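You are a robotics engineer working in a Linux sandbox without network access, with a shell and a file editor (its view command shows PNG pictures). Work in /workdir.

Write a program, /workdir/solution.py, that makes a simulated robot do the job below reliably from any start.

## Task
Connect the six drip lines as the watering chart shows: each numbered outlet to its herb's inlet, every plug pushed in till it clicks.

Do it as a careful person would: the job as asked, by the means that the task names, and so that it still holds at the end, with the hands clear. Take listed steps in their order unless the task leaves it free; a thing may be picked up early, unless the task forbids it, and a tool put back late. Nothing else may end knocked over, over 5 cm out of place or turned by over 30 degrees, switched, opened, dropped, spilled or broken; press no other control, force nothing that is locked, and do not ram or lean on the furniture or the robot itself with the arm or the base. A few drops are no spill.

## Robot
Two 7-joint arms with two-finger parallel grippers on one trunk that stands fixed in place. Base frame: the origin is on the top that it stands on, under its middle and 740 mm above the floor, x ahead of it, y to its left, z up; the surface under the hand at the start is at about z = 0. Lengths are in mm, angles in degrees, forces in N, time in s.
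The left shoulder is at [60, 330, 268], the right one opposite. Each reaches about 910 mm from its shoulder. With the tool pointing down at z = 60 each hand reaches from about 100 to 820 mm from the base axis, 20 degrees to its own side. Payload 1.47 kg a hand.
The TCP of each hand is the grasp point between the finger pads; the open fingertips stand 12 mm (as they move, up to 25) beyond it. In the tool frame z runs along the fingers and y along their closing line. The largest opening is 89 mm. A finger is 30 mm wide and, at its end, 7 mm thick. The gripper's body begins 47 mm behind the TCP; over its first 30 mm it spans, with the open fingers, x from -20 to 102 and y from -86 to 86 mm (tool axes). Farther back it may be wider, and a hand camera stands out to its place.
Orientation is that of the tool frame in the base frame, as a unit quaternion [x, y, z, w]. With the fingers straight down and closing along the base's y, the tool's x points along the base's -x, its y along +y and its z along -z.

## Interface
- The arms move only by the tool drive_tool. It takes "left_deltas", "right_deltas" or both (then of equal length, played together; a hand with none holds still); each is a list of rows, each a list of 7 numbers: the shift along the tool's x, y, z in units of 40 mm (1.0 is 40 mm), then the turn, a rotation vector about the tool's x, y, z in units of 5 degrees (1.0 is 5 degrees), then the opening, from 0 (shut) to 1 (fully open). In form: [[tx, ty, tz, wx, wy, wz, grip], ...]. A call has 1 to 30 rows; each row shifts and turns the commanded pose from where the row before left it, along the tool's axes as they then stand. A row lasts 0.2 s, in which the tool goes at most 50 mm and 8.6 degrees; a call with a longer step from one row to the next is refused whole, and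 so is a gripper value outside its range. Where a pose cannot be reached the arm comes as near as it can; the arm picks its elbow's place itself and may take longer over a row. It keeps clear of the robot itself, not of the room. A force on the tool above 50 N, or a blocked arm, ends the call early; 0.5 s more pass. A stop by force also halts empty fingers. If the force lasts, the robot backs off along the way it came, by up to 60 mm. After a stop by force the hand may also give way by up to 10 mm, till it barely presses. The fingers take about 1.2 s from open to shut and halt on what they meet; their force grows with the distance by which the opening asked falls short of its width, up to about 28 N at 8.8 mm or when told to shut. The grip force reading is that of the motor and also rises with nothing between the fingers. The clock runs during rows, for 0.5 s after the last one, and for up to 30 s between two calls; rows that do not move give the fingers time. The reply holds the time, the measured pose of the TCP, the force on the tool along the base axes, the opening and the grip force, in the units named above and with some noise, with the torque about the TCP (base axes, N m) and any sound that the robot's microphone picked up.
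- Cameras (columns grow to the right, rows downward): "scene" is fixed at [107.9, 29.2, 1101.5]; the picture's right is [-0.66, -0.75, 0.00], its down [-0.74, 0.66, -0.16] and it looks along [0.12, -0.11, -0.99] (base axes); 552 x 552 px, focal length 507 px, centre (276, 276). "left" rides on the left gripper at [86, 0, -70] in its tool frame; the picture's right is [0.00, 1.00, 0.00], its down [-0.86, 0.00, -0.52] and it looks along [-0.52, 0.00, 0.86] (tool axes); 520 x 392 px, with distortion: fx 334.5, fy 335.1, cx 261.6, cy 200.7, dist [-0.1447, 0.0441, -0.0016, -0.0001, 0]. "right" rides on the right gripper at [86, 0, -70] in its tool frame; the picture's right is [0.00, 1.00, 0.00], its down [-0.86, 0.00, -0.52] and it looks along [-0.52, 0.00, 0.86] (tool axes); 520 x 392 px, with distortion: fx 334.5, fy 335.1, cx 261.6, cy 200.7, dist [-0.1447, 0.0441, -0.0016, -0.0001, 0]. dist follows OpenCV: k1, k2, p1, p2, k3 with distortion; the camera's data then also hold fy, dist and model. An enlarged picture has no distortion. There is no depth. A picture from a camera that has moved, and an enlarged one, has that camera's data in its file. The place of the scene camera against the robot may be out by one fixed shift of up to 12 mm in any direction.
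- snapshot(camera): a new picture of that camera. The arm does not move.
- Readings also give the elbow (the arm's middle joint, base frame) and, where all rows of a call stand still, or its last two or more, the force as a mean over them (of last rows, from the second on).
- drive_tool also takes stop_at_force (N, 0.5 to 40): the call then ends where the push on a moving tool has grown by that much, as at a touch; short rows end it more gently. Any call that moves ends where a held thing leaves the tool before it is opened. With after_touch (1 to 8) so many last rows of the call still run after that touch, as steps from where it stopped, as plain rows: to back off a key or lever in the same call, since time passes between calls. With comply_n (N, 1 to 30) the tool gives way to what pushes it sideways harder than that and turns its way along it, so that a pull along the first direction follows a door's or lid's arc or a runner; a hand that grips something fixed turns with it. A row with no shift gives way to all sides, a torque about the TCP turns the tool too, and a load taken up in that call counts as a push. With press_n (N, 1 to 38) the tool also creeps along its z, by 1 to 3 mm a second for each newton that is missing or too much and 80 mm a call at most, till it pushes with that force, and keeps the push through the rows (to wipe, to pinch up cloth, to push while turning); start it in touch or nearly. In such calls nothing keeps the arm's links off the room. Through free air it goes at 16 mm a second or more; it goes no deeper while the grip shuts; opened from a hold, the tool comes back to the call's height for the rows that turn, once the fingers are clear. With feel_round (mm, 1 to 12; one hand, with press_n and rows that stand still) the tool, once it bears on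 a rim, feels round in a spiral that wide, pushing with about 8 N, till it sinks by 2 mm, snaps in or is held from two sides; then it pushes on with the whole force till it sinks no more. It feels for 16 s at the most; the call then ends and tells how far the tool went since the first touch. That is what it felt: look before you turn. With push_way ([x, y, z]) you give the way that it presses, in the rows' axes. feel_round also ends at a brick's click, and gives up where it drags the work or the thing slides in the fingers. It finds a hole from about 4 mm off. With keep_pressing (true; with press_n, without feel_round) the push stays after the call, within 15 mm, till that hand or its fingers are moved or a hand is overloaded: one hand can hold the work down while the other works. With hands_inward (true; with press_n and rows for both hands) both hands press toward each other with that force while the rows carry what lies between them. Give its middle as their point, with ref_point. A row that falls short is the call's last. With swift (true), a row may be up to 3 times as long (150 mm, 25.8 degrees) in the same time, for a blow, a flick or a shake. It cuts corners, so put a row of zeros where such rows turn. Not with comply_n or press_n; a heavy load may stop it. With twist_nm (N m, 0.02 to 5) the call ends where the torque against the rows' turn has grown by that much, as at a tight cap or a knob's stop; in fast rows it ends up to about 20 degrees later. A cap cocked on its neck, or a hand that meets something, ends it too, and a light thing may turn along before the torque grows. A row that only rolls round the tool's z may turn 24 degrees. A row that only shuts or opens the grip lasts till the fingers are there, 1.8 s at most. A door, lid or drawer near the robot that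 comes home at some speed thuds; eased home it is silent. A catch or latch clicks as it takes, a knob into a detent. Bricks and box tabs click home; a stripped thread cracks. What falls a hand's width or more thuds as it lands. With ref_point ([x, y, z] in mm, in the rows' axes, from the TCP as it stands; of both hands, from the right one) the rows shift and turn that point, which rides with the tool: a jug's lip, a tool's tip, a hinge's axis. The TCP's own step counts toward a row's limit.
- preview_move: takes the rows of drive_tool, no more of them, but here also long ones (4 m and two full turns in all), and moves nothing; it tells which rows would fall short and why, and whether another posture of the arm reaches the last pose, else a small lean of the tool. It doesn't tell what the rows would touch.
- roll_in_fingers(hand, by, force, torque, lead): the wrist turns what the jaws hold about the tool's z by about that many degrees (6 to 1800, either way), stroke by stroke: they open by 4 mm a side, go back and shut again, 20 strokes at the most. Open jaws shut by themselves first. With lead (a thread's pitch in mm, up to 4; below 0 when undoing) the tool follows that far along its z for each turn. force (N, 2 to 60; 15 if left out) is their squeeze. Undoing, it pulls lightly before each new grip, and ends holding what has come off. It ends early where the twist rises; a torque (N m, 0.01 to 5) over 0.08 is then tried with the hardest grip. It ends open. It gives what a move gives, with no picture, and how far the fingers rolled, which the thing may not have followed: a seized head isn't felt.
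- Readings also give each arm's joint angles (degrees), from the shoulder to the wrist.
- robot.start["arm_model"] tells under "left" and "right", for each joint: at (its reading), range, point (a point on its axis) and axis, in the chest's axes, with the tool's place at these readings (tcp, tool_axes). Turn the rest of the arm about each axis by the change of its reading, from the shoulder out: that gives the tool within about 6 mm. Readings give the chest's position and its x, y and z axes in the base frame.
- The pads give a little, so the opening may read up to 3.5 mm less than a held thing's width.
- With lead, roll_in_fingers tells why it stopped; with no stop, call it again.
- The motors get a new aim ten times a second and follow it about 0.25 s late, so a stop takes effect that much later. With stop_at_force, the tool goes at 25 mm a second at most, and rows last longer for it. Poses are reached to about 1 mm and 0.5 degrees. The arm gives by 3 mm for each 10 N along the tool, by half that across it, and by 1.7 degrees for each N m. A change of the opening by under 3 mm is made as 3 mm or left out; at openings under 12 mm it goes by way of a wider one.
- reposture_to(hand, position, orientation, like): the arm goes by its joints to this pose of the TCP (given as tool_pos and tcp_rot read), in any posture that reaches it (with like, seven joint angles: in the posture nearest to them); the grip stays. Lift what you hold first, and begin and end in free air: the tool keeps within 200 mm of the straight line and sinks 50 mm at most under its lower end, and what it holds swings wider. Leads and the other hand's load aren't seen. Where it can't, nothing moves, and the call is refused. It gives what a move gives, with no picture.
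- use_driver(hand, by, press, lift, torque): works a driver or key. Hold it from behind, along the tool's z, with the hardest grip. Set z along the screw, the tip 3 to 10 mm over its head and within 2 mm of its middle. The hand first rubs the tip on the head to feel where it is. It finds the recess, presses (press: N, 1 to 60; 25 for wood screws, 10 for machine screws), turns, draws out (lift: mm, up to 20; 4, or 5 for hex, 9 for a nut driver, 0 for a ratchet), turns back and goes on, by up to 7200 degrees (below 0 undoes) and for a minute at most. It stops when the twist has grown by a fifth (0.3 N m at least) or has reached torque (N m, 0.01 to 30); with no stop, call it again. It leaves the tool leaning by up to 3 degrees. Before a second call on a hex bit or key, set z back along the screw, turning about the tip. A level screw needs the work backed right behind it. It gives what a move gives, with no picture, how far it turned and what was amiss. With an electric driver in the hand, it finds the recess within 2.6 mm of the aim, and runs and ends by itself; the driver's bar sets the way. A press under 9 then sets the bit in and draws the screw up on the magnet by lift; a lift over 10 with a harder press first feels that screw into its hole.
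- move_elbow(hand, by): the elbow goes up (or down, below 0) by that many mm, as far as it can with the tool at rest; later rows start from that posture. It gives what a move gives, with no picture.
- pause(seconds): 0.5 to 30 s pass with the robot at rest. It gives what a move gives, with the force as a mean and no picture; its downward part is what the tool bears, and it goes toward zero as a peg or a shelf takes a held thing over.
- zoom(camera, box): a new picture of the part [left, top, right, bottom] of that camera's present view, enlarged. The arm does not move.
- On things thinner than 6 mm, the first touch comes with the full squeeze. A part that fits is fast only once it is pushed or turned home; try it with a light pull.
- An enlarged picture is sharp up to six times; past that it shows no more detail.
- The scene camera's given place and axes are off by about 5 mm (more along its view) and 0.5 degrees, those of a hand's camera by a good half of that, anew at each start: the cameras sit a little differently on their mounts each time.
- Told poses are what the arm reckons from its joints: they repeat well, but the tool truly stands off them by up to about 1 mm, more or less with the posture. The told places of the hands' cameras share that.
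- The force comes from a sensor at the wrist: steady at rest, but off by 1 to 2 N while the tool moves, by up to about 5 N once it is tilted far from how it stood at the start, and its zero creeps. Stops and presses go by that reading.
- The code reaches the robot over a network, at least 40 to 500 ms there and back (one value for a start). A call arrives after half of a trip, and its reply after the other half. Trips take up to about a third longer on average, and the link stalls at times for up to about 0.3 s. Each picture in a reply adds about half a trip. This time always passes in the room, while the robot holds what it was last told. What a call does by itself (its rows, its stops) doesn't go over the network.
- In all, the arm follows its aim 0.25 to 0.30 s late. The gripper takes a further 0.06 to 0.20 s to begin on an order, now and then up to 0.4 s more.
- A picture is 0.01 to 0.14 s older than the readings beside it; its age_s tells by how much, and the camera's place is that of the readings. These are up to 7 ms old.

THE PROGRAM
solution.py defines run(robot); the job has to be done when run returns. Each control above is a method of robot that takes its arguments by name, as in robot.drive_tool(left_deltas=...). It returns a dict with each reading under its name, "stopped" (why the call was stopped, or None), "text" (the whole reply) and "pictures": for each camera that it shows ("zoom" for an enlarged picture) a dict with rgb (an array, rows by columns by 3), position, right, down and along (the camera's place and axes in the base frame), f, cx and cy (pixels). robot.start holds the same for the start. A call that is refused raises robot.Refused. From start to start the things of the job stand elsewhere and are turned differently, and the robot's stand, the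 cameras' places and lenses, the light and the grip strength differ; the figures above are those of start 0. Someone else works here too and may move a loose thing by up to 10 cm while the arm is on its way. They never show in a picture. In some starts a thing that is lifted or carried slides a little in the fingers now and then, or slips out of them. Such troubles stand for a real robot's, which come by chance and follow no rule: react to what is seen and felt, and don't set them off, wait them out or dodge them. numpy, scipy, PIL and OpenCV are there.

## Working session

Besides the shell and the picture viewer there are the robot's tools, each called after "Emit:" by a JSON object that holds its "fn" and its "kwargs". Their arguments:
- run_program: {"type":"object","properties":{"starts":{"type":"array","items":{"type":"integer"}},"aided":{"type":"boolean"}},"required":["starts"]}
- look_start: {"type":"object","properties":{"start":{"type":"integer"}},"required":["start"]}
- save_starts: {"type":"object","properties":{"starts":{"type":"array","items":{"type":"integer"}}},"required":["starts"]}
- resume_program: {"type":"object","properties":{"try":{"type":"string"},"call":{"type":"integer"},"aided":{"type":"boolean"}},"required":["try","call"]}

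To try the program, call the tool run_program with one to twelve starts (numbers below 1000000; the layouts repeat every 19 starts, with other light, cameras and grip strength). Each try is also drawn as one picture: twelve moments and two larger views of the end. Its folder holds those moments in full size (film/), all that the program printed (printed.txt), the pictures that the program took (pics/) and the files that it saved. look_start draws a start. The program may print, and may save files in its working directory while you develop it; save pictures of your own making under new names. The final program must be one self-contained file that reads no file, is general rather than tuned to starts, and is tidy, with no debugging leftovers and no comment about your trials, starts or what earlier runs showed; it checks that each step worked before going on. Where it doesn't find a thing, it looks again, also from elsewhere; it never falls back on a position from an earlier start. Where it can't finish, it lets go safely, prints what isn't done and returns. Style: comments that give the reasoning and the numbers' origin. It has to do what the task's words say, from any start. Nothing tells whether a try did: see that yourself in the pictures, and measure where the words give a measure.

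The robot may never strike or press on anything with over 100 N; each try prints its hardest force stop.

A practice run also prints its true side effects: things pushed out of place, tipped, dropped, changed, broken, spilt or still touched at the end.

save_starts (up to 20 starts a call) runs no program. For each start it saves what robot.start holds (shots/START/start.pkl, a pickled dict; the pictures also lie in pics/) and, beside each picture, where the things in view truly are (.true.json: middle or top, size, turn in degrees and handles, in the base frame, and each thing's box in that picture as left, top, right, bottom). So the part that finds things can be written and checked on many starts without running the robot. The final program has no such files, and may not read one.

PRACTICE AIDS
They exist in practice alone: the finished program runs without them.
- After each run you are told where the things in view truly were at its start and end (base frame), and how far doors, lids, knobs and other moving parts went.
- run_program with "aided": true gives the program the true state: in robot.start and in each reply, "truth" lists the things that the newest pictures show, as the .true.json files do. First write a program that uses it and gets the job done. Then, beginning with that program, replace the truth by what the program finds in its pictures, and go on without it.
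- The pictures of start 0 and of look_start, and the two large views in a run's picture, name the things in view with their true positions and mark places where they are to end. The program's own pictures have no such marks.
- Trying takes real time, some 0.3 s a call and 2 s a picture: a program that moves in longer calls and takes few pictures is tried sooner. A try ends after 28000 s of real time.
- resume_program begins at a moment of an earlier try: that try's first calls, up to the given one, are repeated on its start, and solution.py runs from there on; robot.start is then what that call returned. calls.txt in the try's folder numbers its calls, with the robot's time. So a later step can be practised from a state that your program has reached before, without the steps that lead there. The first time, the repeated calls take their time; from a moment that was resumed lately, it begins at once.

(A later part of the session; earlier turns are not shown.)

View /workdir/pics/a.png

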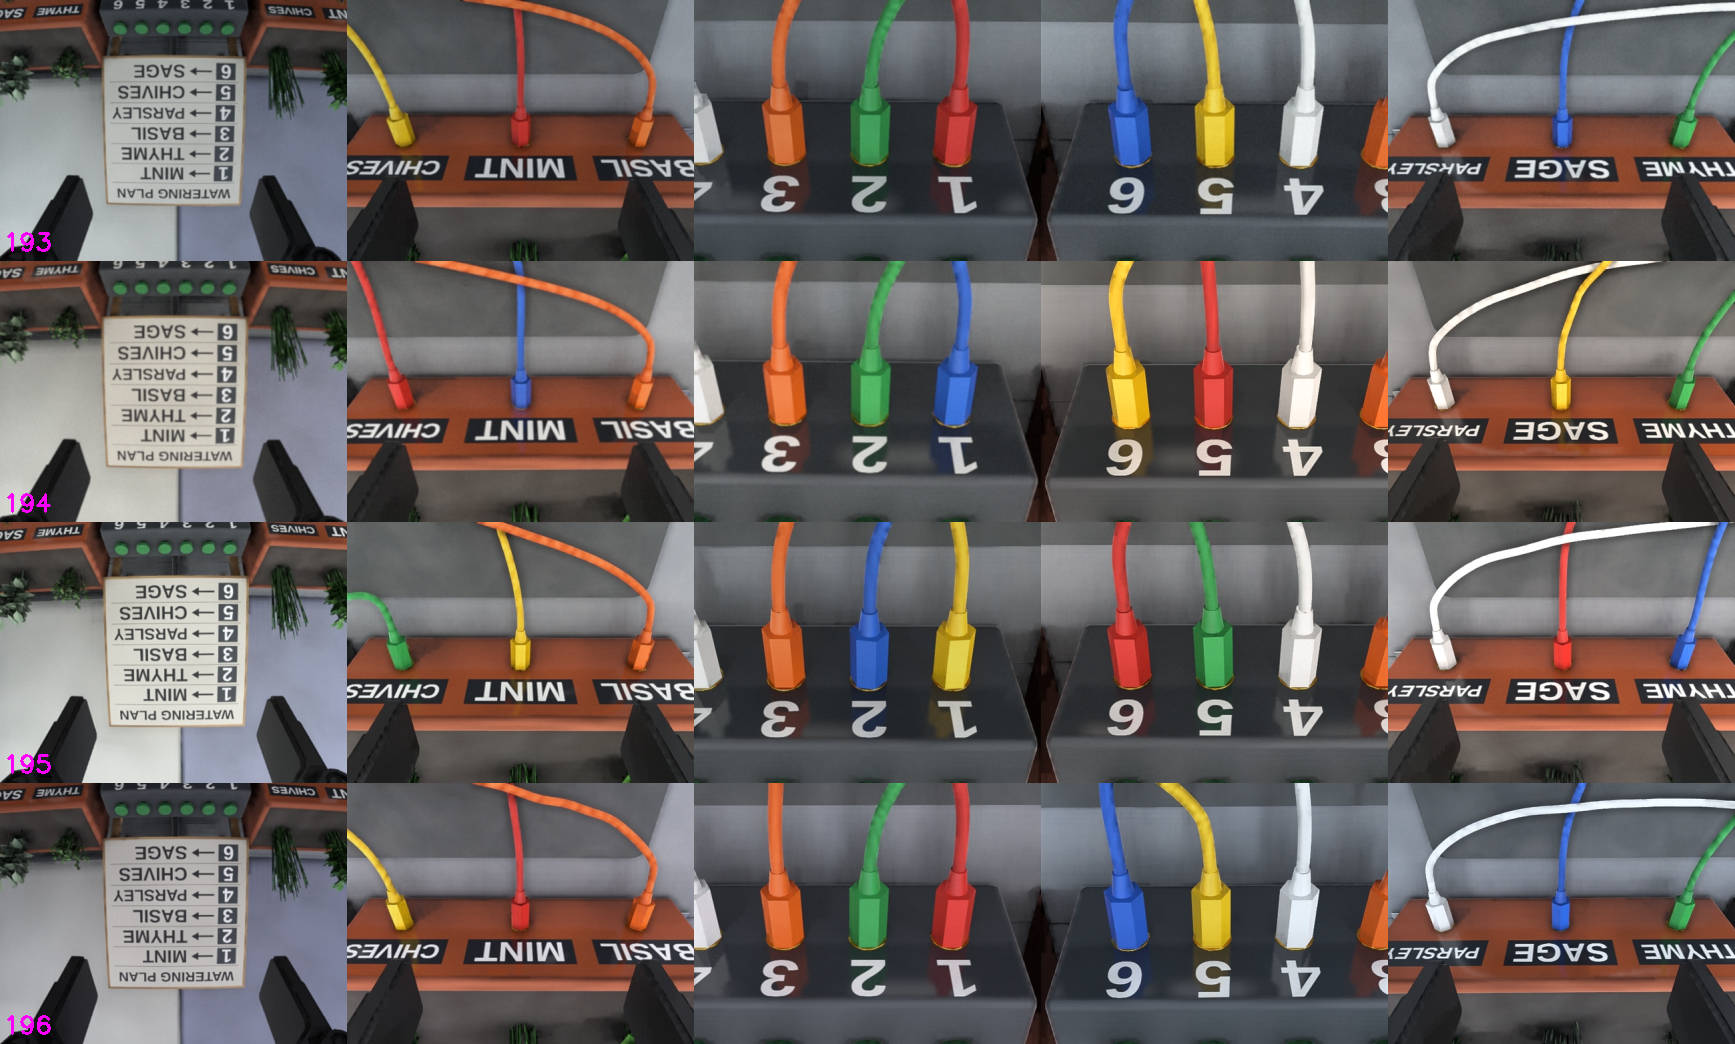

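View /workdir/pics/b.png

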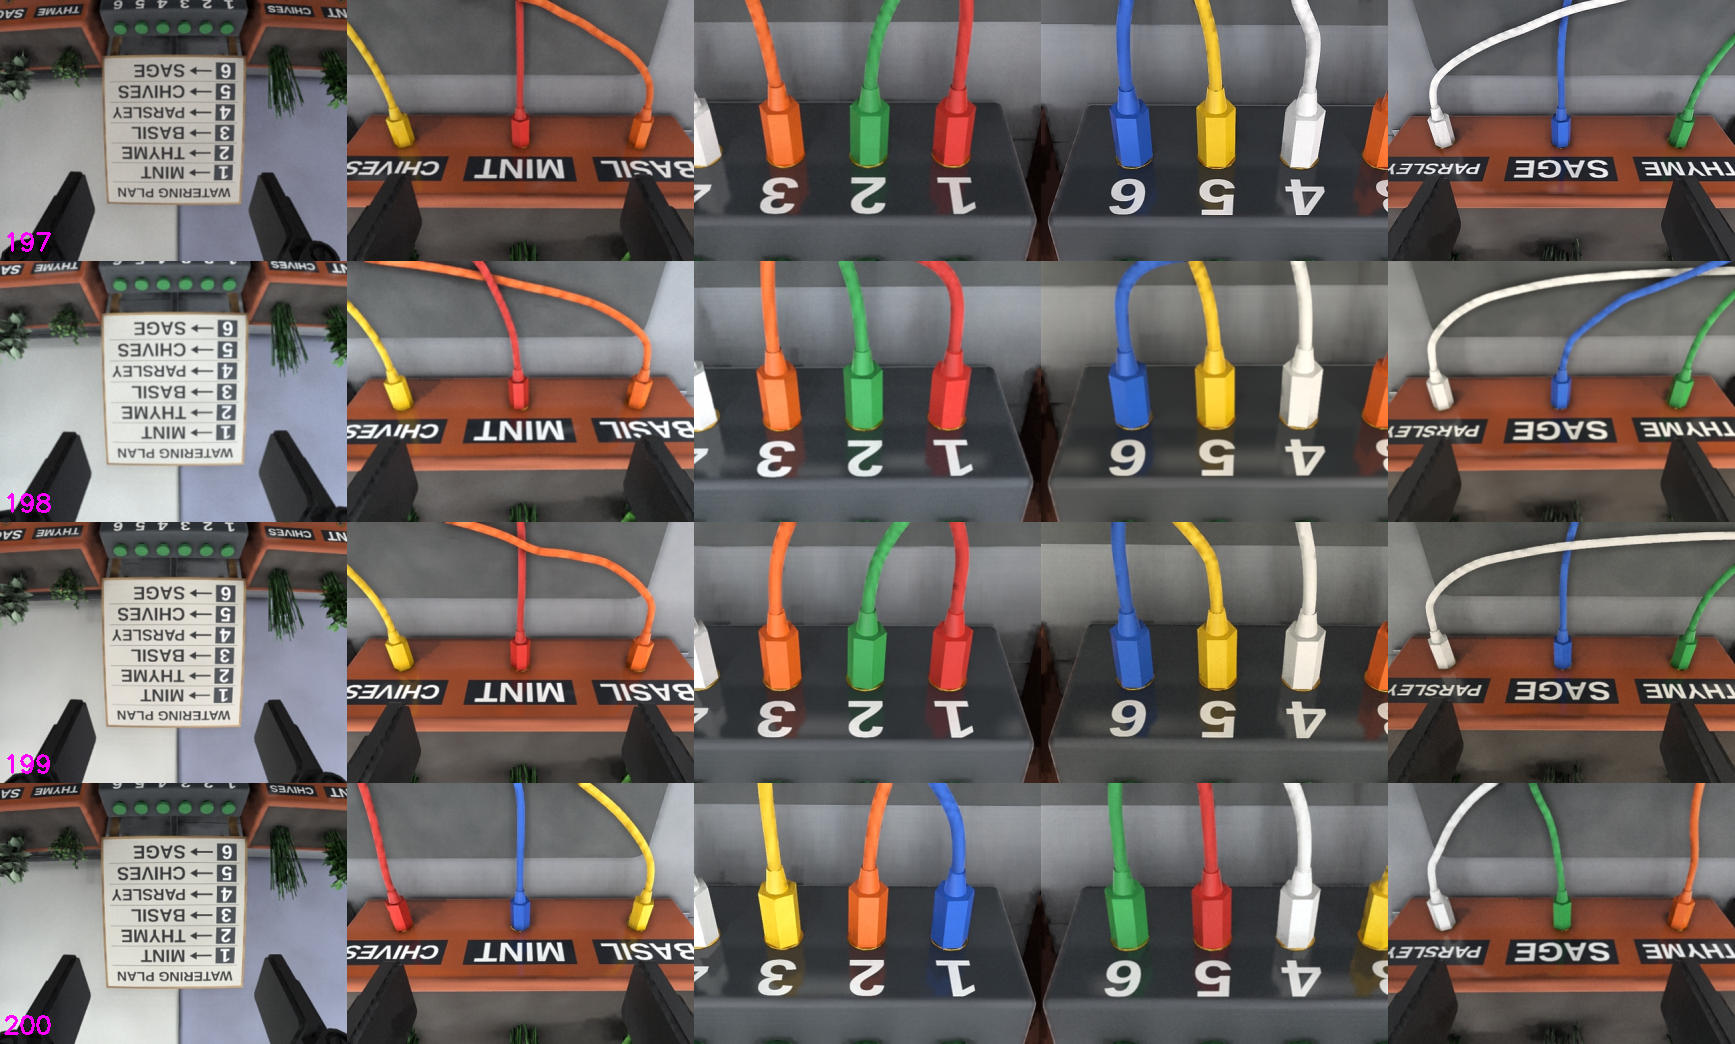

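View /workdir/pics/c.png

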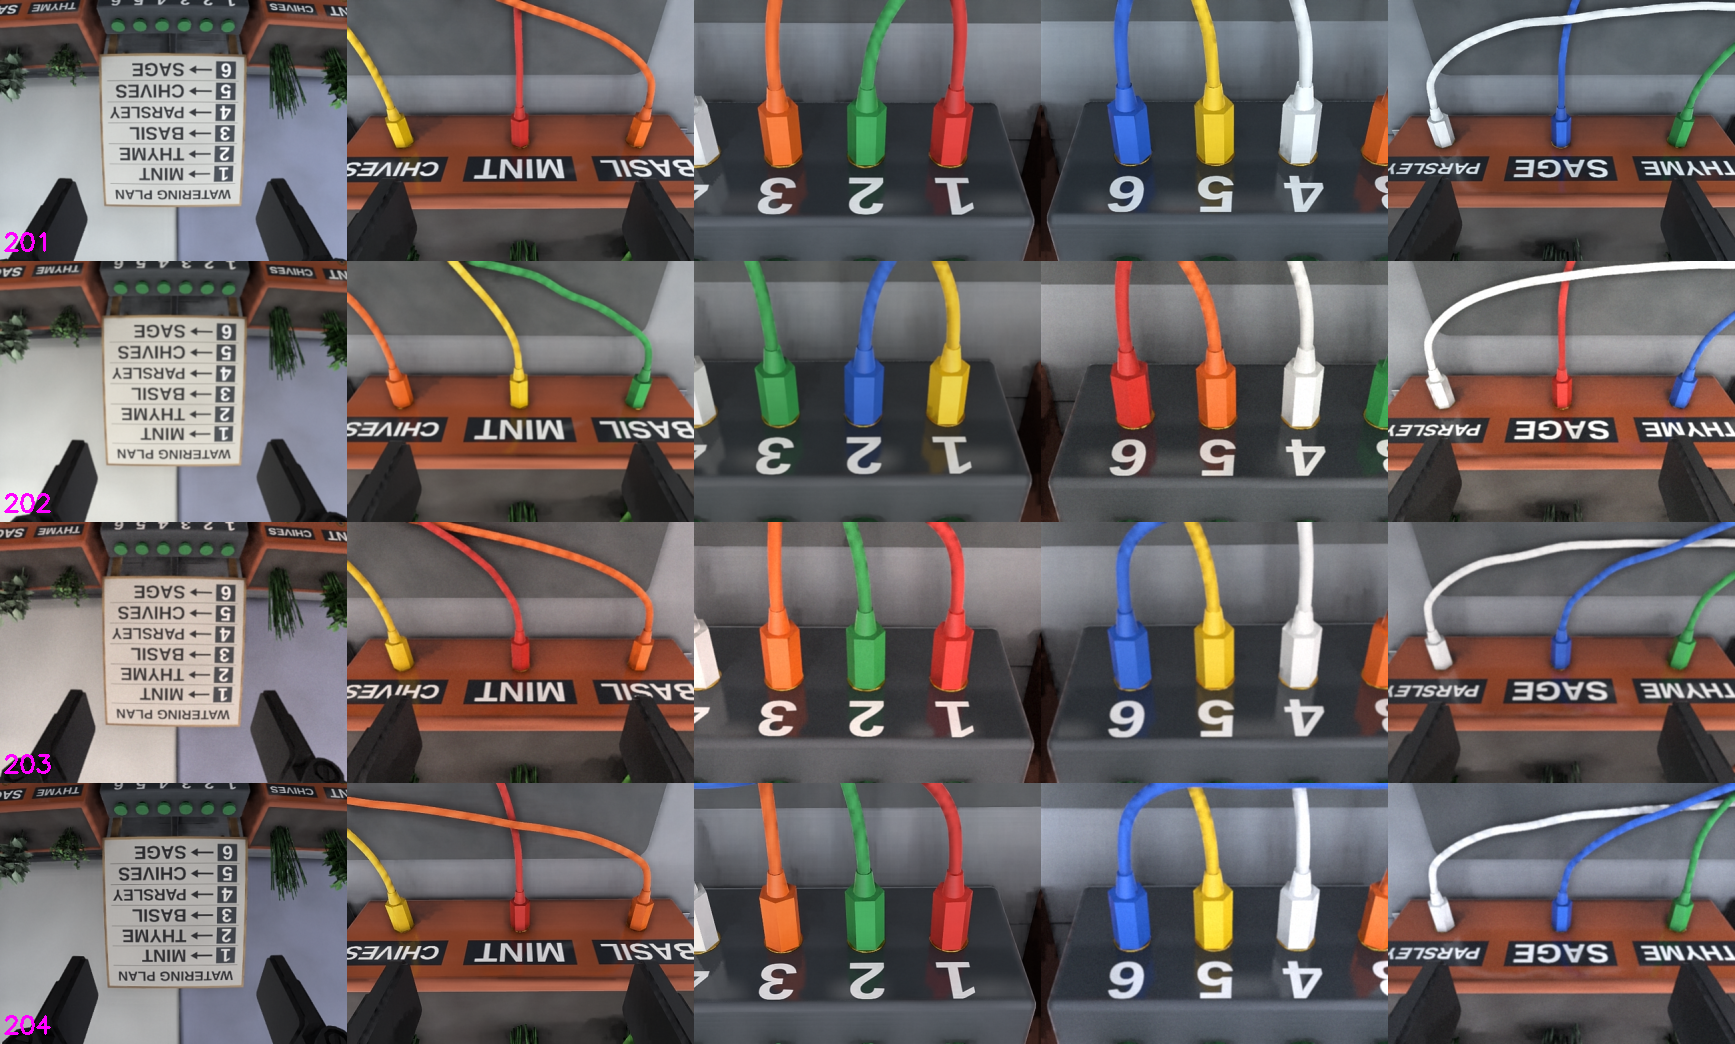

